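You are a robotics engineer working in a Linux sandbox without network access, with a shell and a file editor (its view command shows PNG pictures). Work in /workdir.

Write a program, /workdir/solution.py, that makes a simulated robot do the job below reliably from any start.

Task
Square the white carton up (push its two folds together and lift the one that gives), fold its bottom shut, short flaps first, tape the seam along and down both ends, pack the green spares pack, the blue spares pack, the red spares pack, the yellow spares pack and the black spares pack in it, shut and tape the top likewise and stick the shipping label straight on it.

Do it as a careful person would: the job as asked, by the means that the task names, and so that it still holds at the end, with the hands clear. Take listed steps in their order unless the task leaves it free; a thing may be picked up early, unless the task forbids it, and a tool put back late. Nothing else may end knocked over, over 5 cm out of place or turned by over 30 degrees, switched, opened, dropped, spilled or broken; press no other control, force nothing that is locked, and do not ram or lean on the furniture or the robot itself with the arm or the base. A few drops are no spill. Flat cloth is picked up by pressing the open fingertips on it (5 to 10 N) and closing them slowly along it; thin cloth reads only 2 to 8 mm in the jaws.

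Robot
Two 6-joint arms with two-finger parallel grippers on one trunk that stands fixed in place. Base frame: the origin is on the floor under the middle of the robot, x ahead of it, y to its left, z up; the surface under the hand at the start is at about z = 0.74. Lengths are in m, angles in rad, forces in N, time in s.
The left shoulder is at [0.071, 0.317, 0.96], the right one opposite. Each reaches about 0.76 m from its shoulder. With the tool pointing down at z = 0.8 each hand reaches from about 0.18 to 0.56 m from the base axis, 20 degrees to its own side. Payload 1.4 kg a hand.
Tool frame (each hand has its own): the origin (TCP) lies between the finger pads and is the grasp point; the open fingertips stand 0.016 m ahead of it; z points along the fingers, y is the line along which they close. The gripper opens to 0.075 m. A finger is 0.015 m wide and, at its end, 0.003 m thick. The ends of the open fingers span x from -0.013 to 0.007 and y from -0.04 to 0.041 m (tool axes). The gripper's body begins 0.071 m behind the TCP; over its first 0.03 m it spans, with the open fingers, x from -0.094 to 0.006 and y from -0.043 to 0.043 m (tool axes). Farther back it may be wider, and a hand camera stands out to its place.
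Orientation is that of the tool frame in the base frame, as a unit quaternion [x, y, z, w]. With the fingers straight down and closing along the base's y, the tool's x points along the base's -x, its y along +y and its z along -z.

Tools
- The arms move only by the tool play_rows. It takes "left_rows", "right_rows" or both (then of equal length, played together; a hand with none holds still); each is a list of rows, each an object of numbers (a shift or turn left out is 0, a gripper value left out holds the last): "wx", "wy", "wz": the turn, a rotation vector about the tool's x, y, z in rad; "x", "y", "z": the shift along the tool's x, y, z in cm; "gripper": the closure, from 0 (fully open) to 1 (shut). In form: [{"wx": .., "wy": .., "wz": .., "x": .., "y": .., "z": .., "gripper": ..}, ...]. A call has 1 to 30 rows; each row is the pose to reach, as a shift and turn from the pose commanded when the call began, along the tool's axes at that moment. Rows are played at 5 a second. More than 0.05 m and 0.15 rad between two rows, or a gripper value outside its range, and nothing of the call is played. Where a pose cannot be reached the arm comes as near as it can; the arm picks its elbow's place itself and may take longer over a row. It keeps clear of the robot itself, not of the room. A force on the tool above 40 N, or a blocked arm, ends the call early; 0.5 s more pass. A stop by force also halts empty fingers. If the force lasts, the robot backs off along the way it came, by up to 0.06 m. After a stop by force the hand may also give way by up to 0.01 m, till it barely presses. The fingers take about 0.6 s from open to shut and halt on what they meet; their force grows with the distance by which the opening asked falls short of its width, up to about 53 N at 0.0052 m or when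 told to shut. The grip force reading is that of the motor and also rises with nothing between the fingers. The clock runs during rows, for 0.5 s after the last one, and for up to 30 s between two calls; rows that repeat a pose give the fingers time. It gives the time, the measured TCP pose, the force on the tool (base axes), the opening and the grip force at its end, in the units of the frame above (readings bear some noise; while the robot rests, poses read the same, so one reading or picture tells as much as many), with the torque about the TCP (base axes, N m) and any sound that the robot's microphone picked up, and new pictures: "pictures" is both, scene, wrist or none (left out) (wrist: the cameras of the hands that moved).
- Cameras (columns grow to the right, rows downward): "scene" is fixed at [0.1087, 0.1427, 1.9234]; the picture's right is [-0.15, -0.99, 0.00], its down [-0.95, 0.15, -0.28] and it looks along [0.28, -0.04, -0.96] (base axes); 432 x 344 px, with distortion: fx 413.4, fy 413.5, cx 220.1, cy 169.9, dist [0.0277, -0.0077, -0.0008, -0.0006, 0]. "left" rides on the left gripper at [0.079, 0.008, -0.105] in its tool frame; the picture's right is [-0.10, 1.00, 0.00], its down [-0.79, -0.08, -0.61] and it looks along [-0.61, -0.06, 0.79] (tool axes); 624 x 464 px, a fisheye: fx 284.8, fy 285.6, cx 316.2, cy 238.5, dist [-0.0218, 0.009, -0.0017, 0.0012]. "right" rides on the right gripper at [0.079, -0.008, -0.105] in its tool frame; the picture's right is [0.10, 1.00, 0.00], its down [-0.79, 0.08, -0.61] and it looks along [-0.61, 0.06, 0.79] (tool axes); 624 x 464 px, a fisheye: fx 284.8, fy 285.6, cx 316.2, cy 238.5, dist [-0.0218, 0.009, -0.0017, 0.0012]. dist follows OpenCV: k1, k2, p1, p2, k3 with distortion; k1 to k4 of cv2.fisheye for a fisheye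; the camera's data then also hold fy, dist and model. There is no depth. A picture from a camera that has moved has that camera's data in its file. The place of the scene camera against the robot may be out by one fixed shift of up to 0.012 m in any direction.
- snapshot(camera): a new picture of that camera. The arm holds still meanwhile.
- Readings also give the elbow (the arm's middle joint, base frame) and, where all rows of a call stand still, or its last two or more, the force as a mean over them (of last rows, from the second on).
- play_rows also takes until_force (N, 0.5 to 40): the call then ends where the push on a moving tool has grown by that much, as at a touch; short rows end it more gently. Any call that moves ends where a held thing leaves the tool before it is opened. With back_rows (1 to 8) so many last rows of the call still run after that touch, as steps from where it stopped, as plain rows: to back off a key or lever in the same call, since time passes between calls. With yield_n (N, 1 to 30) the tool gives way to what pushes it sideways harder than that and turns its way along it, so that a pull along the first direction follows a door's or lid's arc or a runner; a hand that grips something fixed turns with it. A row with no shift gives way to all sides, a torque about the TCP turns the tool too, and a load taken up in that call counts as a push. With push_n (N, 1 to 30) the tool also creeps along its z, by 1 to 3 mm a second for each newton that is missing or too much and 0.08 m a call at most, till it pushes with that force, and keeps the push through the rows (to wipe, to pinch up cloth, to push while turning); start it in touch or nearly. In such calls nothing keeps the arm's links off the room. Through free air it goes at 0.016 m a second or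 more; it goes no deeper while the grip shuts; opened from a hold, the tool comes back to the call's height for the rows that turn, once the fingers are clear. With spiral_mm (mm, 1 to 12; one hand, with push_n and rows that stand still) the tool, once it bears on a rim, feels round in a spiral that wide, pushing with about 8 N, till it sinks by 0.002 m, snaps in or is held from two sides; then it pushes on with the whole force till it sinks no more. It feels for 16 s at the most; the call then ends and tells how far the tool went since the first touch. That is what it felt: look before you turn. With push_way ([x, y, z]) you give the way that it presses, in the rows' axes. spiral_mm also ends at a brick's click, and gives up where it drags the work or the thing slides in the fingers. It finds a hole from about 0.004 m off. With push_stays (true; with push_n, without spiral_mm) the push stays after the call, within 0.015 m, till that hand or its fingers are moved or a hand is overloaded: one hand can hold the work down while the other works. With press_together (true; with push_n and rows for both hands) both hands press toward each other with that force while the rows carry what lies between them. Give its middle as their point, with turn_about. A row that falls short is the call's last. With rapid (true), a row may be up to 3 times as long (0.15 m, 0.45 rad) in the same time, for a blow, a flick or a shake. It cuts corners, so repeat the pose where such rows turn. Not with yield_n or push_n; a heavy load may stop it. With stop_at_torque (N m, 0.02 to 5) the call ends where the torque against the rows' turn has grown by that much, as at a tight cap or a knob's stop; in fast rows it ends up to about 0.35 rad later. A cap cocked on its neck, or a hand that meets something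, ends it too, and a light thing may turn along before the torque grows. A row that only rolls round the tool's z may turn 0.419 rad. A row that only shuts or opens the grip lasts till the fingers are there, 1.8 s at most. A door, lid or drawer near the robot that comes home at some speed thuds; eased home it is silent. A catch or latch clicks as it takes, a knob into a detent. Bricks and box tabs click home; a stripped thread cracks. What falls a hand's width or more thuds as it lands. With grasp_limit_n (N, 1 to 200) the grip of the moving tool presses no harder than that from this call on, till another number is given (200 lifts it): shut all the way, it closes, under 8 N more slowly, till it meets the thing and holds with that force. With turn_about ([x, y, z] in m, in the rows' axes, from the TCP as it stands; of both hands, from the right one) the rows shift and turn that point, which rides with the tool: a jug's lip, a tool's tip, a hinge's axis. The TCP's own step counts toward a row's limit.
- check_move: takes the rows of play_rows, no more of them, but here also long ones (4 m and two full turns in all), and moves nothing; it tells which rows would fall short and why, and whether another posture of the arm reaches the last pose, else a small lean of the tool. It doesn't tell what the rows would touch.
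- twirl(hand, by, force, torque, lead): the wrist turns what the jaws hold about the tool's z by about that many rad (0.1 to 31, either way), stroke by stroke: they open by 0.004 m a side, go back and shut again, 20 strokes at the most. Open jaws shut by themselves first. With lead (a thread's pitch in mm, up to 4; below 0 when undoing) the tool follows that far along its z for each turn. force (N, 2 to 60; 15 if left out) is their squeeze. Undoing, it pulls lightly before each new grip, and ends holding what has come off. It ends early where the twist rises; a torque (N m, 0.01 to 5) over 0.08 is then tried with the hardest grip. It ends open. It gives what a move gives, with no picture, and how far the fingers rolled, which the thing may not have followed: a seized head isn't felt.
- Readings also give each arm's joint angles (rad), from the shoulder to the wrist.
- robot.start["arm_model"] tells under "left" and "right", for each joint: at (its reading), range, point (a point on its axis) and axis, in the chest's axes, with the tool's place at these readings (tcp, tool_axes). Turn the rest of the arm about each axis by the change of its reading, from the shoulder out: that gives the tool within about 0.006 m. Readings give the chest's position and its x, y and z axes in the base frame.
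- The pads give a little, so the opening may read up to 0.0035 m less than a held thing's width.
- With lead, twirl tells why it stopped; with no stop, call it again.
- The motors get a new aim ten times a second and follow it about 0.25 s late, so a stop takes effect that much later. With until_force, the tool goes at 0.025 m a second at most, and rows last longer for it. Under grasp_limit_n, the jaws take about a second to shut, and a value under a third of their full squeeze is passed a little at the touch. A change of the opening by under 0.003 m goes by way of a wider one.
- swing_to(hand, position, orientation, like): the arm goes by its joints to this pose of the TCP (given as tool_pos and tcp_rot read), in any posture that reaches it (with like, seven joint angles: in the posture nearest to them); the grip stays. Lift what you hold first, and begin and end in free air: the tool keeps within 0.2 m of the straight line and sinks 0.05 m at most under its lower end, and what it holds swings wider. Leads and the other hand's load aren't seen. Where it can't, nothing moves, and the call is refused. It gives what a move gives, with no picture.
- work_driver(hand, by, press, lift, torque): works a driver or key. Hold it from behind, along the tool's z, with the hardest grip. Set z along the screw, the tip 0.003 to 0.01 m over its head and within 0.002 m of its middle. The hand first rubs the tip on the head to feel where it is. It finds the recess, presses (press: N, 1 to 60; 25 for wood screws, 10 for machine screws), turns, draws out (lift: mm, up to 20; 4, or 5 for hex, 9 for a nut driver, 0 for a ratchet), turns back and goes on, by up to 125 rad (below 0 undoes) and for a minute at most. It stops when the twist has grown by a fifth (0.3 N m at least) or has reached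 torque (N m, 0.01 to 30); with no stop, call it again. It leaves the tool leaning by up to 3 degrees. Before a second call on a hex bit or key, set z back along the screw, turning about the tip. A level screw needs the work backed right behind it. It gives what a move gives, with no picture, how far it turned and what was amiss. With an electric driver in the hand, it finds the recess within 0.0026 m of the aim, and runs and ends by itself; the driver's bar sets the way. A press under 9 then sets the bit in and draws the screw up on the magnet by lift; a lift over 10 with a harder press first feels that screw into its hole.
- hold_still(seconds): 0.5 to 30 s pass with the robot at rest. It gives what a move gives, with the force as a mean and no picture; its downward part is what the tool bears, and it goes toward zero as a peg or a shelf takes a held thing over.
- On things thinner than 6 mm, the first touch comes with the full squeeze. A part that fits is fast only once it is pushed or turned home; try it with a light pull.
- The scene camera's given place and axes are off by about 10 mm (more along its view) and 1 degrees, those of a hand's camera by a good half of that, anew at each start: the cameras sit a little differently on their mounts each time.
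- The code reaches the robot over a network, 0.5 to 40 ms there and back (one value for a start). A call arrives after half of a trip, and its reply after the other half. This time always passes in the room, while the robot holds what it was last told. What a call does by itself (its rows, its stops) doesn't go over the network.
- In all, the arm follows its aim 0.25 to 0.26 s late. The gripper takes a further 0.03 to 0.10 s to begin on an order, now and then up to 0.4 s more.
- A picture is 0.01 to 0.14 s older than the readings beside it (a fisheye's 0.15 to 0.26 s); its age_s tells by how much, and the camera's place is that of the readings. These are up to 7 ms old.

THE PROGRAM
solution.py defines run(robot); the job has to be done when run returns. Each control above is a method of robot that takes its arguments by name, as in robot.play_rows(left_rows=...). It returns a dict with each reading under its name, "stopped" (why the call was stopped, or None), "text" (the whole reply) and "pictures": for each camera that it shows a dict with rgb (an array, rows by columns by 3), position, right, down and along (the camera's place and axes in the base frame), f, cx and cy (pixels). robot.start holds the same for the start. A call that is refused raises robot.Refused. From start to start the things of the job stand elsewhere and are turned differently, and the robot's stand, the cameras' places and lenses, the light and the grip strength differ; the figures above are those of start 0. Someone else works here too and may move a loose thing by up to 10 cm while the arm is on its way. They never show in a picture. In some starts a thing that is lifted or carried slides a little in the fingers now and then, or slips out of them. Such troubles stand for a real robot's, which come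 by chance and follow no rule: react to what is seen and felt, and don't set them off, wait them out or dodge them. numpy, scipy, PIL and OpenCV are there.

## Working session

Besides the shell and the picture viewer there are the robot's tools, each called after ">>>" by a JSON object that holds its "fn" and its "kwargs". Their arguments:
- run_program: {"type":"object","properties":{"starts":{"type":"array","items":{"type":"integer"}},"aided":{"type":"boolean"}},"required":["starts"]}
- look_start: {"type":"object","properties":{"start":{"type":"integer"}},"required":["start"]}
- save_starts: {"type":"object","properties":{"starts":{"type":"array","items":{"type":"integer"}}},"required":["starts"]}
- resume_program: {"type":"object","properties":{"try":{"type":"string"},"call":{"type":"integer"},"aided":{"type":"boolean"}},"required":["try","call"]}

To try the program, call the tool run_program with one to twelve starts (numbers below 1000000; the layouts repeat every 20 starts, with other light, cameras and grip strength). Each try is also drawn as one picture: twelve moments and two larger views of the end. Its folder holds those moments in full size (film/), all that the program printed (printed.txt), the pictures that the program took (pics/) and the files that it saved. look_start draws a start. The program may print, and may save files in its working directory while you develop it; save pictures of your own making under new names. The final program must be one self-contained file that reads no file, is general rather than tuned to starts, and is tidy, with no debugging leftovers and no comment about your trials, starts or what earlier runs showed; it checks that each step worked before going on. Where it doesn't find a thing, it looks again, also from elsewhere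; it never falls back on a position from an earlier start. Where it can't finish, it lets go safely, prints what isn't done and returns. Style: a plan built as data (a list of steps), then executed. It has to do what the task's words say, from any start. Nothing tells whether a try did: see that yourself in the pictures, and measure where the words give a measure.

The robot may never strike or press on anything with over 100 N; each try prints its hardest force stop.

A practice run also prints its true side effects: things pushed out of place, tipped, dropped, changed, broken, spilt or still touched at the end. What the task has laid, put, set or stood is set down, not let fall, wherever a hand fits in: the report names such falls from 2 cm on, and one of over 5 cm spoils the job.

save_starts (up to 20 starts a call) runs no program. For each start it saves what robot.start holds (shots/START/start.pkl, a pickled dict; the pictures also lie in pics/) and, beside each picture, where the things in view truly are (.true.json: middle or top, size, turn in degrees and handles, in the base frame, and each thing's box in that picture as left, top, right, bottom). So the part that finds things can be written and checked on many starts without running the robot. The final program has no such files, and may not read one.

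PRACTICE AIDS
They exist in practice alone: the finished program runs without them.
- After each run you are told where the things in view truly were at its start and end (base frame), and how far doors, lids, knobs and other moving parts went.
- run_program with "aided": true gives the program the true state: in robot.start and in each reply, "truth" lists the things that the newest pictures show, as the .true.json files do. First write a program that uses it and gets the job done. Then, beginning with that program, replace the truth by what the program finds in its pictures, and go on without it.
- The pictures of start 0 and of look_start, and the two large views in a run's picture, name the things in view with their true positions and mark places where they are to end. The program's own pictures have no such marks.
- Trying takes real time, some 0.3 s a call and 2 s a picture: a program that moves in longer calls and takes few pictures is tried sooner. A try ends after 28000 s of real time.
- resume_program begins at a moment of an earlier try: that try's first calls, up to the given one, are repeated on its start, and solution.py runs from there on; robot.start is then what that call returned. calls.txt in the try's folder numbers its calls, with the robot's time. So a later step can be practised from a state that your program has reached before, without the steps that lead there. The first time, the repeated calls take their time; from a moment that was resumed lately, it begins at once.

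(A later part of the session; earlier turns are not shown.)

```bash
cd /workdir; cat src/l_carton.py
```

```text
from k_table import *

CLAMP, SPRUNG, TAPED = 8, SPRING * 90, 0.85
TAPE_TRIALS = 0, 0.006, -0.006


def stands_at(job, station, within):
    return job.carton.off(job.layout.stations[station]) < within


def find_tube(job):
    """Find the carton at whatever slant its end walls have; gives that slant."""
    frame = job.carton.frame
    job.eyes.find_carton(others=[Carton(frame)] + [Carton(frame, "tube", slant) for slant in range(10, 106, 5)])
    return job.carton.slant


def back_up(job, style, right_goal):
    """Set the left fingertips beside their fold, just over the table as they feel it; gives that height."""
    left, frame, slant = job.left, job.carton.frame, job.carton.slant
    job.eyes.confirm_carton(*job.arms)
    job.move({left: [backing(frame, slant, 0.008, 0.003, style, push=-UP * force) for force in (0, 4, 8)], job.right: right_goal}, speed=0.05, rest=1)
    level = left.where(left.goal.point)[2] - TABLE + 0.0025
    if level > 0.009:
        raise Trouble("the left fingertips have not got down beside the fold")
    job.move({left: backing(frame, slant, 0.008, level, style)})
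    return level


def squeeze(job, pose, frame, level, styles, way):
    """Push the two folds toward each other, through a list of slants and forces."""
    pushes = [(slant, unit([0, 0.12, 0.004] - lifted_fold(slant)) * force) for slant, force in way]
    job.move({job.left: [backing(frame, slant, 0, level + 0.007 * ramp(slant, 40, 65), styles[0], push=-Y * push[1]) for slant, push in pushes],
              job.right: [pose(frame, slant, 0, 0, styles[1], push=push) for slant, push in pushes]}, speed=0.04)


def draw_out(job, end):
    """Slide the flat carton to another place beneath the fingertips of both hands."""
    drag, ways = 2.5 * unit(end.frame.p - job.carton.frame.p), {}
    for arm, along in zip(job.arms, (0.09, -0.25)):
        spots = [carton.frame([0.035, along, 0.008]) for carton in (job.carton, end)]
        keys = lambda style: [dabbing(arm, spot, style, *key, grip=1) for spot in spots for key in ((0.04, 0), (0.003, 0), (0, 6))]
        over, down, start, away, up, stop = keys(*job.planner.choose(arm, "slide the flat carton", zip(DAB_STYLES), keys, touch=["carton"], width=0))
        ways[arm] = [over, down, start, start.but(push=start.push + drag), stop.but(push=stop.push + drag), stop, up, away]
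    job.go({arm: way.pop(0) for arm, way in ways.items()})
    job.eyes.confirm_carton(*job.arms)
    job.move(ways, speed=0.05)
    job.things["carton"] = end


def pry_open(job):
    """Push the folds of the flat carton together till the right one gives, and lift it."""
    left, right = job.arms
    first = find_tube(job)
    if first >= 15:
        return
    if not stands_at(job, "pry", 0.04):
        draw_out(job, job.layout.stations["pry"].but())
        first = find_tube(job)
    frame = job.carton.frame
    styles = [job.layout.style(knack, Carton(frame)) for knack in (BACK, PRY)]
    job.go({left: backing(frame, first, 0.008, 0.05, styles[0], grip=1), right: prying(frame, 2, 0.015, 0.05, styles[1], grip=1)})
    level = back_up(job, styles[0], prying(frame, 2, 0.015, 0, styles[1]))
    for way in ([(2, 2), (2, 6)], [(5, 14), (5, 27)], [(8, 27), (15, 18), (25, 12), (40, 8), (60, 6)]):
        squeeze(job, prying, frame, level, styles, way)
    gave = job.reached(0.022, right)
    if gave:
        squeeze(job, prying, frame, level, styles, [(75, 5)])
        job.rig.wait(CREASE_TIME / 2)
    squeeze(job, prying, frame, level, styles, [(55, 4), (40, 4), (25, 2), (10, 0)])
    job.move({left: backing(frame, 10, 0.015, 0.03, styles[0]), right: prying(frame, 10, 0.025, 0.01, styles[1])}, speed=0.05)
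    if not gave:
        raise Trouble("the fold does not give")
    job.things["carton"] = Carton(frame, "tube", 25)


def square_up(job):
    """Open the carton and bend it past square, so that it springs back to square."""
    left, right = job.arms
    pry_open(job)
    first = find_tube(job) - 3
    if first < 10:
        raise Trouble("the carton has fallen flat again")
    frame = job.carton.frame
    styles = [job.layout.style(knack, Carton(frame)) for knack in (BACK, LIFT_FOLD)]
    job.go({left: backing(frame, first, 0.008, 0.05, styles[0], grip=1), right: bending(frame, first, 0.03, 0.03, styles[1], grip=0.4)})
    level = back_up(job, styles[0], bending(frame, first, 0, 0, styles[1]))
    job.rig.grip(0.72, right)
    squeeze(job, bending, frame, level, styles, [(slant, 5) for slant in np.linspace(first, max(first, 65), 4)])
    frame = job.layout.stations["square"].frame
    job.things["carton"] = Carton(frame, "tube", 100)
    squeeze(job, bending, frame, level, [(0, 0)] * 2, [(80, 4), (95, 4)])
    job.move({right: bending(frame, 100, push=[0, 2, -8])}, speed=0.04)
    job.check_reached("the lifted fold is not between the right fingers", 0.009, right)
    job.move({left: backing(frame, 95, 0.04, 0.04)})
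    job.rest(left)
    job.move({right: [bending(frame, slant, push=[0, 2, -8]) for slant in (115, job.overbend)]}, speed=0.06)
    job.rig.wait(CREASE_TIME + 1)
    way = [bending(frame, slant, 0.015, 0.02) for slant in np.linspace(job.overbend + 5, 65, 7)]
    job.move({right: way + [bending(frame, 65, 0.06, 0.04)]}, speed=0.04)
    lack = 90 - find_tube(job)
    job.overbend = min(job.overbend + lack, 142)
    if not -12 < lack < 7:
        raise Trouble("the carton does not stay square")


def clamp(job, slope):
    middle = job.carton.middle
    job.go({arm: clamping(arm, middle, slope, 0.03, grip=0.2) for arm in job.arms})
    job.eyes.confirm_carton(*job.arms)
    job.move({arm: [clamping(arm, middle, slope, 0, force) for force in (0, CLAMP)] for arm in job.arms}, speed=0.04)


def unclamp(job, carton, slope):
    job.things["carton"] = carton
    job.move({arm: [clamping(arm, carton.middle, slope, 0, CLAMP), clamping(arm, carton.middle, slope, 0.03)] for arm in job.arms}, speed=0.04)


def locate(job, *others):
    """Find the carton as it should be or as one of the others; till its bottom is taped it may be out of square."""
    carton = job.carton
    if carton.stance == "on flaps" and len(carton.raised()) == 4:
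        others += tuple(carton.but(slant=90 + skew, frame=carton.frame.then(R=rz(-rad(skew)))) for skew in (5, -5, 10, -10, 16, -16))
    return job.eyes.find_carton(others=others)


def tip_over(job, stance, station):
    """Lift the carton between both hands and give it a quarter turn forward."""
    start, end = job.carton, Carton(job.layout.stations[station].frame, stance)
    if job.retrying:
        locate(job, end)
        start = job.carton
    if start.stance == stance:
        return
    corners = start.middle.local(start.frame(start.solids[0]))
    clamp(job, TURN_FROM)
    way = []
    for share in np.linspace(0, 1, 7):
        height = 0.012 - (corners @ ry(share * np.pi / 2)[2]).min()
        way.append((start.frame.toward(end.frame, share).then(UP * height), TURN_FROM + share * (TURN_TO - TURN_FROM)))
    job.move({arm: [clamping(arm, middle, slope, 0, CLAMP) for middle, slope in way] for arm in job.arms}, speed=0.1, spin=0.45)
    unclamp(job, end, TURN_TO)
    locate(job, start.but(frame=end.frame))
    if job.carton.stance != stance:
        raise Trouble("the carton has not turned over")


def slide(job, station):
    """Slide the carton to another place between both hands."""
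    if job.retrying:
        locate(job)
    clamp(job, SLIDING)
    start, end = job.carton, job.carton.but(frame=job.layout.stations[station].frame)
    drag = 1.5 * unit(end.frame.p - start.frame.p)
    job.move({arm: [clamping(arm, carton.middle, SLIDING).but(push=drag - carton.frame.R[:, 1] * arm.side * 2 * CLAMP) for carton in (start, end)]
              for arm in job.arms}, speed=0.05, rest=2)
    unclamp(job, end, SLIDING)
    locate(job)
    if not stands_at(job, station, 0.025):
        raise Trouble("the carton has not got to its place")


def shift(job, station):
    """Carry the open carton by its short flaps to another place, which also sets it square."""
    if job.retrying:
        locate(job)
    start = job.carton
    end = start.but(frame=job.layout.stations[station].frame, slant=90)
    job.go({arm: hoisting(arm, start, 0.055, grip=0.35) for arm in job.arms})
    job.eyes.confirm_carton(*job.arms)
    job.move({arm: hoisting(arm, start) for arm in job.arms}, speed=0.08)
    job.rig.grip(1, *job.arms)
    if min(arm.width for arm in job.arms) < 0.001:
        raise Trouble("a short flap is not between the fingers")
    job.things["carton"] = end
    job.move({arm: [hoisting(arm, carton, 0.01, push=UP) for carton in (start, end)] + [hoisting(arm, end)] for arm in job.arms}, speed=0.06)
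    job.rig.grip(0.6, *job.arms)
    job.move({arm: hoisting(arm, end, 0.055) for arm in job.arms}, speed=0.1)
    locate(job)
    if abs(job.carton.slant - 90) > 6 or not stands_at(job, station, 0.02):
        raise Trouble("the carton does not stand square at its place")


def fetch_back(job, station):
    """On a second try, look for the carton anew and bring it back if it has strayed."""
    if job.retrying:
        locate(job)
        if not stands_at(job, station, 0.02):
            (shift if len(job.carton.raised()) == 4 else slide)(job, station)


def fold_short_flaps(job, station, bend):
    """Bend both short flaps in past level, so that they spring back to about level."""
    fetch_back(job, station)
    top = job.carton.top
    job.go({arm: folding(arm, top, 0, 0.035, grip=1) for arm in job.arms})
    job.eyes.confirm_carton(*job.arms)
    job.move({arm: [folding(arm, top, 0, 0.015)] + [folding(arm, top, angle, 0, 2) for angle in (*range(15, 121, 15), bend)] for arm in job.arms}, speed=0.04)
    job.carton.flaps.update(left=SPRING * bend, right=SPRING * bend)
    gave = job.reached(0.02, *job.arms)
    job.rig.wait(CREASE_TIME if gave else 0.5)
    job.move({arm: [folding(arm, top, angle) for angle in range(115, 39, -15)] + [folding(arm, top, 35, 0.035)] for arm in job.arms}, speed=0.04)
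    if not gave:
        raise Trouble("the short flaps do not give")
    locate(job)


def fold_long_flap(job, flap):
    """Bend a long flap in with the left hand and crease it with the right, which first holds the short flaps down."""
    left, right = job.arms
    carton, top = job.carton, job.carton.top
    style, rests_at = job.layout.style(PINCH[flap]), carton.flaps[flap]
    pinch = lambda *where, **more: pinching(left, top, flap, style, *where, **more)
    if flap == "far":
        job.go({right: sinking(right, top, 0.11, -0.01, grip=0.67), left: pinch(rests_at, 0.07, grip=0.3)})
        job.eyes.confirm_carton(*job.arms)
        job.move({right: [sinking(right, top, 0.05, -0.01), sinking(right, top, 0.04), sinking(right, top, force=2)]}, speed=0.06)
    else:
        job.go({left: pinch(rests_at, 0.07, grip=0.3)})
    job.move({left: [pinch(rests_at), pinch(max(rests_at, PINCH_FROM))]}, speed=0.08)
    job.rig.grip(1, left)
    if left.width < 0.001:
        carton.flaps[flap] = 25 - min(rests_at, 25)
        raise Trouble(f"the {flap} flap is not in the left hand")
    job.move({left: [pinch(angle) for angle in np.linspace(rests_at, 52, 4)[1:]]}, speed=0.05)
    carton.flaps[flap] = 25
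    if flap == "far":
        job.move({right: sinking(right, top, 0.085)}, speed=0.08)
        job.move({right: creasing(right, top, flap, 80, 0.05, grip=1), left: pinch(58, push=-2 * UP)}, by_joints=True, speed=0.1)
    elif right.goal.push.any():
        job.move({right: creasing(right, top, "far", 90, 0.065)}, speed=0.08)
    else:
        job.go({right: creasing(right, top, "far", 90, 0.065, grip=1)})
    job.move({right: creasing(right, top, flap, 80, 0.045), left: pinch(81, push=-2 * UP)}, speed=0.08)
    job.move({right: [creasing(right, top, flap, 80, 0.005), creasing(right, top, flap, 80, 0, 6)]}, speed=0.06)
    job.move({left: pinch(80, 0, 0.003, grip=0.85)}, rest=2)
    job.move({left: pinch(80, 0.05, 0.003)}, speed=0.08)
    job.move({right: creasing(right, top, flap, 90, 0, 12)}, speed=0.05)
    job.check_down(f"the {flap} flap does not lie flat", 0.01, right)
    carton.flaps[flap] = SPRUNG


def hold_seam(job):
    """Press both creased long flaps shut with the left hand."""
    left, right = job.arms
    top = job.carton.top
    job.go({left: straddling(left, top, 0.065, grip=0)})
    job.move({left: [straddling(left, top, up, force) for up, force in ((0.035, 0), (0.02, 7), (0, 12))]}, speed=0.04)
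    job.move({left: straddling(left, top, 0, 22), right: right.goal.but(UP * 0.04, push=np.zeros(3))}, speed=0.05)
    job.check_down("the long flaps do not stay shut", 0.005, left)
    job.carton.flaps = dict.fromkeys(FLAP_WAYS, 90)


def fold_long_flaps(job, station):
    """Fold and crease the long flaps, and leave the left hand holding them shut."""
    fetch_back(job, station)
    for flap in PINCH:
        if job.carton.flaps[flap] < SPRUNG:
            fold_long_flap(job, flap)
    hold_seam(job)


def stand_by(job, style, gun_goals):
    """Take the left hand out of the tape gun's way."""
    swept = np.vstack([job.planner.posed(job.right, goal) for goal in gun_goals])
    waiting = lambda *spot: [dabbing(job.left, np.array(spot), style, grip=1)]
    spot = job.planner.choose(job.left, "wait", product((0.4, 0.33, 0.26), (0.35, 0.45, 0.55), (1.0, 0.94)), waiting, partner=swept)
    job.go({job.left: waiting(*spot)[0]})


def roll(job, way, **pace):
    """Run the gun along a way, while the left hand bears against its push."""
    goals, brace = taping(job.carton, way, job.tape_aside), job.left.goal
    job.move({job.right: goals, job.left: [brace.but(push=brace.push * UP - 0.6 * goal.push * [1, 1, 0]) for goal in goals]}, **pace)


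def aim_gun(job, way, trial):
    """At the end of a way, see how far the roller is off the seam, and allow for that from here on."""
    job.tape_aside += trial - job.eyes.roller_offset(job.left, *way[-1][1:3])


def in_gun_reach(job):
    return min(map(job.right.margin, taping(job.carton, TAPE_START + TAPE_UP + TAPE_DOWN + TAPE_CUT))) > -0.04


def is_taped(job):
    """Look, if need be also from farther round its ends, whether the carton's seam is taped."""
    eyes = job.eyes
    return eyes.taped(locate(job)) > TAPED or eyes.taped(eyes.look(job.arms, job.carton.top.p, 0.3, 45, 50, HALF_LENGTH)) > TAPED


def tape_seam(job, station):
    """Run the tape gun up the right end, along the seam and down the left end, while the left hand holds the carton."""
    left, right = job.arms
    if job.retrying:
        job.carton.flaps.update(far=SPRUNG, near=SPRUNG)
        if is_taped(job):
            job.carton.flaps.update(far=90, near=90)
            return
        fetch_back(job, station)
        if not in_gun_reach(job):
            slide(job, station)
        ready_gun(job)
        hold_seam(job)
    job.eyes.find_carton([right])
    carton, top = job.carton, job.carton.top
    if not in_gun_reach(job):
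        raise Trouble("the carton has crept out of the tape gun's reach")
    job.take(right, "gun", TAPING_GRASPS[carton.stance])
    along, *style = job.layout.style(ANCHOR)
    over, *anchor = anchoring(left, carton, along, *style)
    job.tape_aside, trial = 0, TAPE_TRIALS[job.tape_runs.count(station) % len(TAPE_TRIALS)]
    job.go({right: taping(carton, TAPE_SIGHT)[0]}, speed=0.16, rest=2)
    aim_gun(job, TAPE_SIGHT, trial)
    job.move({right: taping(carton, TAPE_START, job.tape_aside)}, speed=0.08, rest=1)
    roll(job, TAPE_STICK, speed=0.04, rest=3)
    roll(job, TAPE_UP, speed=0.03)
    if not job.reached(0.03, right):
        roll(job, TAPE_UP[3:4], speed=0.08)
        raise Trouble("the tape gun does not roll along the seam")
    aim_gun(job, TAPE_UP, trial)
    job.move({left: [straddling(left, top, 0.03), straddling(left, top, 0.04, out=0.14)]}, speed=0.08)
    stand_by(job, style, taping(carton, [(0.08, 0.014, lean, 0, 0) for lean in np.linspace(30, -70, 7)]))
    job.move({right: taping(carton, TAPE_ON, job.tape_aside)}, speed=0.05)
    job.go({left: over})
    job.move({left: anchor}, speed=0.04)
    roll(job, TAPE_DOWN + TAPE_EASE, speed=0.02)
    job.move({left: over}, speed=0.04)
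    stand_by(job, style, taping(carton, TAPE_EASE + TAPE_CUT))
    job.move({right: taping(carton, TAPE_CUT, job.tape_aside)}, speed=0.05)
    job.tape_runs.append(station)
    job.put(right)
    if not is_taped(job):
        raise Trouble("the tape does not cover the seam and both ends")
```

```bash
cd /workdir; cat src/j_job.py; cat src/k_table.py
```

```text
from g_eyes import *
from i_layout import *

HOVER, LIFT = 0.075, 0.035


class Job:
    """What the steps work with: the arms, the eyes, what is known of the table, and picking and placing."""

    def __init__(self, robot):
        self.rig, self.things = Rig(robot), {}
        self.left, self.right = self.arms = self.rig.arms
        self.planner = Planner(self.rig, self.things)
        self.eyes, self.layout = Eyes(self.planner), Layout(self.planner)
        self.held, self.fallen, self.stowed, self.blocked, self.tape_runs = {}, {}, {}, [], []
        self.first_views, self.gun_home, self.label_hold = [], None, None
        self.retrying, self.overbend, self.tape_aside = False, 129, 0

    @property
    def carton(self):
        return self.things["carton"]

    def move(self, goals, **pace):
        self.rig.move(goals, **pace)

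    def go(self, goals, **scene):
        self.planner.go(goals, **scene)

    def rest(self, *arms):
        """Take arms to their own sides, a single one farther out if the other is in the way."""
        goals = {arm: at_rest(arm) for arm in arms if not np.allclose(arm.goal.p, at_rest(arm).p)}
        if len(goals) == 1:
            arm, = goals
            goals[arm] = at_rest(arm, *self.planner.best(arm, zip((0, 0.1, 0.2)), lambda out: [at_rest(arm, out)], enough=0.02)[1])
        if goals:
            self.go(goals)

    def reached(self, within, *arms):
        return all(np.linalg.norm(arm.where(arm.goal.point) - arm.goal.spot) < within for arm in arms)

    def check_reached(self, what, within, *arms):
        if not self.reached(within, *arms):
            raise Trouble(what)

    def above_goal(self, arm):
        return (arm.where(arm.goal.point) - arm.goal.spot)[2]

    def check_down(self, what, within, arm):
        if self.above_goal(arm) > within:
            raise Trouble(what)

    def check_grip(self, arm, name, width):
        if abs(arm.width + 0.001 - width) > 0.005:
            raise Trouble(f"the {name} is not in the {arm.hand} hand")

    def holds_label(self):
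        return self.label_hold is not None and 0.0001 <= self.right.width < 0.001

    def usable(self, arm, name, frame, grasps, room=0.008, **more):
        """The grasps in which the hand can take or leave a thing at a place, with any more things about."""
        thing = self.things[name]
        others = {other: self.things[other] for other in self.things if other != name}
        gap = self.planner.gauge(arm, [name], {**others, **more}, (), width=min(thing.width + 0.024, JAWS))
        return (grasp for grasp in grasps if self.planner.rate(arm, [holding(frame, grasp, up) for up in np.linspace(0, HOVER, 4)], gap, room) > room)

    def take(self, arm, name, grasp):
        thing = self.things[name]
        self.go({arm: holding(thing.frame, grasp, HOVER, closure_for(thing.width + 0.024))})
        self.eyes.confirm(arm, name)
        self.move({arm: [holding(thing.frame, grasp, up) for up in (LIFT, 0)]}, speed=0.08)
        self.check_down(f"the {arm.hand} hand has not got down round the {name}", 0.009, arm)
        self.rig.grip(1, arm)
        self.check_grip(arm, name, thing.width)
        self.held[arm] = name, self.things.pop(name), grasp
        arm.load, arm.burden = (thing.weight, grasp.local(thing.centre)), grasp.inverse().balls(thing.balls())
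        self.move({arm: holding(thing.frame, grasp, LIFT)}, speed=0.08)
        self.check_grip(arm, name, thing.width)

    def part_with(self, arm, frame):
        name, thing, _ = self.held.pop(arm)
        self.things[name], thing.frame = thing, frame
        arm.load, arm.burden = None, NOTHING

    def put(self, arm, frame=None):
        """Set down what the hand holds, at a place or where it was taken; if it has slid in the fingers, it lands early."""
        name, thing, grasp = self.held[arm]
        frame = frame or thing.frame
        self.go({arm: holding(frame, grasp, LIFT)}, speed=0.16)
        with suppress(Trouble):
            self.move({arm: holding(frame, grasp)}, speed=0.025, until_force=25)
        self.check_grip(arm, name, thing.width)
        self.part_with(arm, frame)
        self.rig.grip(closure_for(thing.width + 0.024), arm)
        self.move({arm: holding(frame, grasp, HOVER)}, speed=0.1)

    def carry(self, arm, name, places, grasps):
        """Carry a thing to the first of these places that can be reached with it; tells whether there is one."""
        grasps = list(self.usable(arm, name, self.things[name].frame, grasps))
        for frame in places if grasps else ():
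            for grasp in self.usable(arm, name, frame, grasps):
                self.rest(self.rig.other(arm))
                self.take(arm, name, grasp)
                self.put(arm, frame)
                return True
        return False

    def way_out(self, arm):
        ways = [UP * 0.04 * up - arm.goal.R[:, 2] * 0.04 * back + Y * 0.04 * arm.side * out for up, back, out in product((1, 0), repeat=3)]
        return arm.goal.but(*self.planner.best(arm, zip(ways), lambda way: [arm.goal.but(way)])[1])

    def let_go(self):
        """Back off whatever the hands touch, set down what they hold, except for the sticky label, and go to rest."""
        for arm in self.arms:
            if arm in self.held and abs(arm.width - self.held[arm][1].width) > 0.006:
                (name, _, grasp), (p, R) = self.held[arm], arm.pose()
                fallen = Frame(p, R @ grasp.R.T).then(-grasp.p)
                self.part_with(arm, standing(*fallen.p[:2], fallen.yaw))
                self.fallen[name] = arm
        if self.label_hold and not self.holds_label():
            self.right.burden, self.label_hold = NOTHING, None
        touching = [arm for arm in self.arms if arm not in self.held and self.planner.gauge(arm)(arm.q) < 0.01]
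        if touching:
            self.move({arm: Goal(*arm.pose(), grip=1 if len(arm.burden) else closure_for(arm.width + 0.008)) for arm in touching}, rest=2)
            self.move({arm: self.way_out(arm) for arm in touching}, speed=0.05)
        for arm in list(self.held):
            self.rest(self.rig.other(arm))
            self.put(arm)
        self.rest(*self.arms)
from j_job import *

# What is looked for at first: by which hand, and between which corners.
SOUGHT = {"sheet": ("left", (0.48, -0.3), (0.9, 0.45)), "feeder": ("right", (0.22, -0.68), (0.82, -0.05)),
          "gun": ("right", (0.12, -0.58), (0.6, 0)), **dict.fromkeys(PACKS, ("left", (0.12, -0.1), (0.85, 0.78))),
          "table": ("right", (0.38, -0.15), (0.73, 0.25))}


def calibrate(job):
    """Find the flat carton, and from many views of it how the arms and their cameras are off."""
    job.things["unseen"] = UNSEEN
    job.rest(*job.arms)
    for y, swing in ((0.05, 20), (0.15, 0), (-0.05, 40)):
        views = job.eyes.look(job.arms, np.array([0.42, y, TABLE]), 0.42, 55, swing)
        match, frame = max((search([view], FLAT_PATTERN, (0.17, -0.25), (0.62, 0.35), rad(range(-42, 43, 6))) for view in views), key=lambda found: found[0])
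        if match > 0.6:
            break
    else:
        raise Trouble("the flat carton is not to be seen")
    carton = Carton(frame.then(-Y * FLAT_MIDDLE))
    for arm in job.arms:
        job.rest(job.rig.other(arm))
        for goal in job.planner.varied_views(arm, frame(Y * 0.04 * arm.side), 7):
            job.go({arm: goal})
            views.append(job.eyes.view(arm))
    if job.eyes.calibrate(views, [carton], WIDE)[0] < 60 * len(views):
        raise Trouble("the views of the flat carton do not agree")
    job.things["carton"], job.first_views = carton, views


def survey(job):
    """Find everything else on the table, and refine the calibration on all of it."""
    makers = {"table": make_table, "sheet": make_sheet, "feeder": make_feeder, "gun": make_gun}
    views, found = list(job.first_views), {}
    for arm, (x, y) in product(job.arms[::-1], ((0.55, 0.3), (0.4, 0.45))):
        job.rest(job.rig.other(arm))
        views += job.eyes.look([arm], np.array([x, y * arm.side, TABLE]), 0.38, 65)
    for name, (hand, low, high) in SOUGHT.items():
        found[name] = make_pack(name) if name in PACKS else makers[name]()
        targets = list(product((0.7, 0.3), repeat=2))
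        while not job.eyes.spot(found[name], views, low, high):
            if not targets:
                raise Trouble(f"the {name} is not to be seen")
            arm = getattr(job, hand)
            job.rest(job.rig.other(arm))
            views += job.eyes.look([arm], np.r_[low + np.subtract(high, low) * targets.pop(), TABLE], 0.38, 60)
    job.things.update(found)
    del job.things["unseen"]
    job.rest(job.left)
    views += job.eyes.find(job.right, "feeder")
    job.eyes.calibrate(views, [thing for thing in job.things.values() if thing.outlines], CLOSE)
    job.gun_home = job.things["gun"].frame
    job.layout.choose_stations()
    job.layout.choose_station("label", {"gun": job.things["gun"]}, [label_knack(job.things["feeder"])])


def ready_gun(job):
    """See that the tape gun lies aside, turned so that it can be taken up for taping."""
    arm, gun = job.right, job.things["gun"]
    cartons = [Carton(job.layout.stations[name].frame, STATIONS[name][0], shut=90) for name in ("bottom", "top")]
    handy = lambda frame, room: all(any(job.usable(arm, "gun", frame, [TAPING_GRASPS[carton.stance]], room, carton=carton)) for carton in cartons)
    if (job.carton.stance != "flat" or job.layout.spare(gun) > 0) and handy(gun.frame, 0.005):
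        return
    for apart, spare in ((0.035, 0.035), (0.025, 0.015), (0.025, 0), (0.02, -0.015), (0.01, 0), (0.01, -0.015), (0.005, -0.03)):
        places = job.layout.free_places("gun", np.arange(0.16, 0.62, 0.015), np.arange(-0.6, -0.1, 0.015), range(-150, 151, 10), apart, spare)
        if job.carry(arm, "gun", (frame for frame in places if handy(frame, 0.012)), CARRY_GRASPS):
            return
    raise Trouble("there is no place to lay the tape gun aside")


def stowing_grasps(job, pack, berth, carton):
    """The grasps in which a pack goes to a berth, the roomiest first."""
    arm, knack, walls = job.left, stow_knack(pack, berth), Carton(carton.frame, "upright")
    walls.hollow = True
    gap = job.planner.gauge(arm, ["carton"], {**job.layout.fixtures(), "carton": walls}, (), **knack.shape)
    rated = [(job.planner.rate(arm, knack.keys(arm, carton, grasp), gap, 0.005), grasp) for grasp, in knack.styles]
    return [grasp for room, grasp in sorted(rated, key=lambda pair: -min(pair[0], 0.012)) if room > 0.005]


def drawing_way(job, colour):
    """The best shift by which to slide a pack toward the robot (None if none is clear), and whether it can be grasped there."""
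    arm, pack = job.left, job.things[colour]
    others, balls = [box for name, thing in job.things.items() if name != colour for box in thing.boxes()], pack.balls()
    frame, homeward = pack.frame, unit((arm_base(arm.hand) - pack.frame.p) * [1, 1, 0])

    def worth(shift):
        gap = min(box_gaps(Frame(frame.p + shift * share, frame.R).balls(balls), others).min() for share in np.linspace(0.2, 1, 5))
        graspable = any(job.usable(arm, colour, Frame(frame.p + shift, frame.R), pack_grasps(pack, FAR_TILTS), 0.02))
        return min(gap, 0.008), graspable, min(gap, 0.015), shift @ homeward - np.linalg.norm(shift) * (1.5 if graspable else 0)

    shift = max((rz(rad(bearing)) @ homeward * length for bearing in range(-75, 76, 15) for length in (0.025, 0.045, 0.07, 0.1, 0.14)), key=worth)
    gap, graspable, *_ = worth(shift)
    return (shift, graspable) if gap > 0 else (None, False)


def draw_near(job, colour):
    """Slide a pack toward the robot under the fingertips; tells whether there is a clear way for that."""
    arm, pack = job.left, job.things[colour]
    job.eyes.find(arm, colour)
    frame, shift = pack.frame, drawing_way(job, colour)[0]
    if shift is None:
        return False
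    tipping = lambda spot: np.max(np.abs(frame.local(spot + 0.7 * pack.size[2] * unit(shift)))[:2] - pack.size[:2] / 2)
    spots = sorted(frame(grid((0, 0.25, -0.25), (0, 0.12, -0.12, 0.24, -0.24), 1).reshape(-1, 3) * pack.size), key=tipping)
    spot, style = job.planner.choose(arm, f"reach the {colour} pack", product(spots, product(range(15, 46, 5), (0,), (0, 100, -100))),
                                     lambda spot, style: [dabbing(arm, spot + shift * k, style, up) for k in (0, 1) for up in (0, 0.03)],
                                     enough=0.01, touch=[colour], width=0.015)
    start, end = (dabbing(arm, spot + shift * k, style, 0, 6) for k in (0, 1))
    pull = start.push + 3 * unit(shift)
    job.go({arm: dabbing(arm, spot, style, 0.03, grip=1 if style[2] else 0.8)})
    job.move({arm: [dabbing(arm, spot, style), start, start.but(push=pull), end.but(push=pull), end,
                    dabbing(arm, spot + shift, style), dabbing(arm, spot + shift, style, 0.03)]}, speed=0.05)
    pack.frame = Frame(frame.p + shift, frame.R)
    job.eyes.find(arm, colour)
    return True


def pack_places(job, colour, grasps, spare, carton):
    """Free places from which a pack can be taken in one of these grasps while the carton stands open."""
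    places = job.layout.free_places(colour, np.arange(0.18, 0.66, 0.025), np.arange(0.1, 0.76, 0.025), range(0, 180, 30), 0.03, spare)
    return (frame for frame in places if any(job.usable(job.left, colour, frame, grasps, 0.018, open_carton=carton)))


def free_up(job, colour, spare, carton):
    """Make a pack that cannot be grasped easier to get at, by sliding it or by moving one that is in its way; tells whether that can be done."""
    arm, pack = job.left, job.things[colour]
    apart, reach = lambda frame: np.linalg.norm(frame.p - pack.frame.p), lambda frame: np.linalg.norm(frame.p - arm_base(arm.hand))
    others = {other: job.things[other].frame for other in set(PACKS) & set(job.things) - {colour}}
    in_way = [other for other, frame in others.items() if apart(frame) < (0.2 if reach(frame) < reach(pack.frame) + 0.02 else 0.1)]
    for other in () if drawing_way(job, colour)[1] else sorted(in_way, key=lambda other: reach(others[other])):
        grasps = pack_grasps(job.things[other], FAR_TILTS)
        places = (frame for frame in pack_places(job, other, grasps[:2], spare, carton) if apart(frame) > 0.21)
        if job.carry(arm, other, places, grasps) if any(job.usable(arm, other, others[other], grasps)) else draw_near(job, other):
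            return True
    return draw_near(job, colour)


def make_room(job):
    """Bring each pack to where it is out of the way, and can be grasped or drawn near past the open carton."""
    job.layout.choose_stations(gun=job.things["gun"])
    arm, carton = job.left, job.layout.stations["pack"]

    def lies_well(colour, spare):
        pack = job.things[colour]
        return job.layout.spare(pack) > spare / 2 and (carton.frame.local(pack.frame.p)[1] > HALF_LENGTH + 0.04 or any(
            job.usable(arm, colour, pack.frame, pack_grasps(pack, FAR_TILTS), max(spare / 2, 0.008), open_carton=carton)))

    for spare in (0.022, 0.022, 0.022, 0.012, 0.004, -0.01, -0.04):
        amiss = [colour for colour in PACKS if not lies_well(colour, spare)]
        if not amiss:
            return
        for colour in sorted(amiss, key=lambda colour: np.linalg.norm(job.things[colour].frame.p - arm_base(arm.hand))):
            grasps = pack_grasps(job.things[colour], FAR_TILTS)
            for _ in range(4):
                if any(job.usable(arm, colour, job.things[colour].frame, grasps)) or not free_up(job, colour, max(spare, 0), carton):
                    break
            if not lies_well(colour, spare):
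                wishes = stowing_grasps(job, job.things[colour], BERTHS[colour], carton)[:4], grasps[:8]
                job.carry(arm, colour, chain(*(pack_places(job, colour, wish, max(spare, 0), carton) for wish in wishes)), grasps)
    raise Trouble("the packs cannot be got out of the way")


def bring_to_hand(job, colour, grasps):
    """Gives one of these grasps in which a pack can be taken, once it or the packs round it have been moved as needed."""
    arm, pack = job.left, job.things[colour]
    for _ in range(8):
        for grasp in job.usable(arm, colour, pack.frame, grasps):
            return grasp
        if not job.carry(arm, colour, pack_places(job, colour, grasps[:4], -1, job.carton), pack_grasps(pack, FAR_TILTS)):
            free_up(job, colour, -1, job.carton)
    raise Trouble(f"the {colour} pack cannot be taken up for packing")


def free_berths(job, colour):
    """Berths for a pack, each on top of whatever lies there: those that bear it and keep it low first, and of these its own."""
    length, width, height = job.things[colour].size
    rated = []
    for x, y, _, lean in (BERTHS[colour], *SPARE_BERTHS):
        sole = patch(width / 2, length / 2, x, y)
        ground = np.zeros(len(sole))
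        for pack in job.stowed.values():
            ground = np.maximum(ground, (np.abs(pack.frame.local(sole)) < pack.size / 2)[:, :2].all(1) * (pack.frame(pack.size)[2] - FLOOR))
        level = ground.max()
        unfit = np.mean(ground > level - 0.005) < 0.55 or job.blocked.count((x, y)) > 1
        rated.append((unfit, max(level + height, 0.056), (x, y, level, lean)))
    return [berth for *_, berth in sorted(rated, key=lambda each: each[:2])]


def is_stowed(job, colour):
    """Look for a pack in the open carton, and note how it lies there."""
    tops = {round(pack.frame(pack.size)[2], 3) for other, pack in job.stowed.items() if other != colour}
    pack = job.eyes.find_inside(job.left, colour, {FLOOR} | tops)
    if pack:
        job.stowed[colour] = pack
        job.things.pop(colour, None)
    return bool(pack)


def stow(job, colour):
    """Set a pack down in the open carton."""
    if colour not in job.things:
        return
    arm, pack = job.left, job.things[colour]
    job.rest(job.right)
    for other in list(job.stowed) if job.retrying and job.blocked else ():
        is_stowed(job, other)
    for berth in free_berths(job, colour):
        grasps = stowing_grasps(job, pack, berth, job.carton)
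        if grasps:
            break
    grasp = bring_to_hand(job, colour, grasps)
    job.take(arm, colour, grasp)
    job.eyes.find_carton([job.right])
    job.rest(job.right)
    above, *down = stowing(job.carton, pack, berth, grasp)
    job.go({arm: above}, speed=0.16)
    try:
        job.move({arm: down}, speed=0.07)
        job.check_grip(arm, colour, pack.width)
        if job.above_goal(arm) > 0.012:
            job.blocked.append(berth[:2])
            raise Trouble(f"the {colour} pack does not go down to its berth")
        job.part_with(arm, Frame(np.add(berth[:3], UP * FLOOR), rz(np.pi / 2)))
        job.stowed[colour], job.blocked = job.things.pop(colour), []
        job.move({arm: arm.goal.but(grip=closure_for(pack.width + 0.008))}, rest=3)
    finally:
        job.move({arm: above}, speed=0.1)


def recover(job):
    """Let go safely, and find whatever has slipped from a hand."""
    job.let_go()
    for name, arm in list(job.fallen.items()):
        try:
            job.eyes.find(arm, name)
        except Trouble:
            if not (name in PACKS and job.carton.stance == "upright" and is_stowed(job, name)):
                raise
        del job.fallen[name]


def return_gun(job):
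    """Lay the tape gun back where it was found."""
    gun = job.things["gun"]
    at_home = lambda: np.linalg.norm(gun.frame([-ROLL, ROLL]) - job.gun_home([-ROLL, ROLL]), axis=1).max() < 0.025
    if not at_home() and job.carry(job.right, "gun", [job.gun_home], CARRY_GRASPS):
        job.eyes.confirm(job.right, "gun")
    if not at_home():
        raise Trouble("the tape gun is not back at its place")
```

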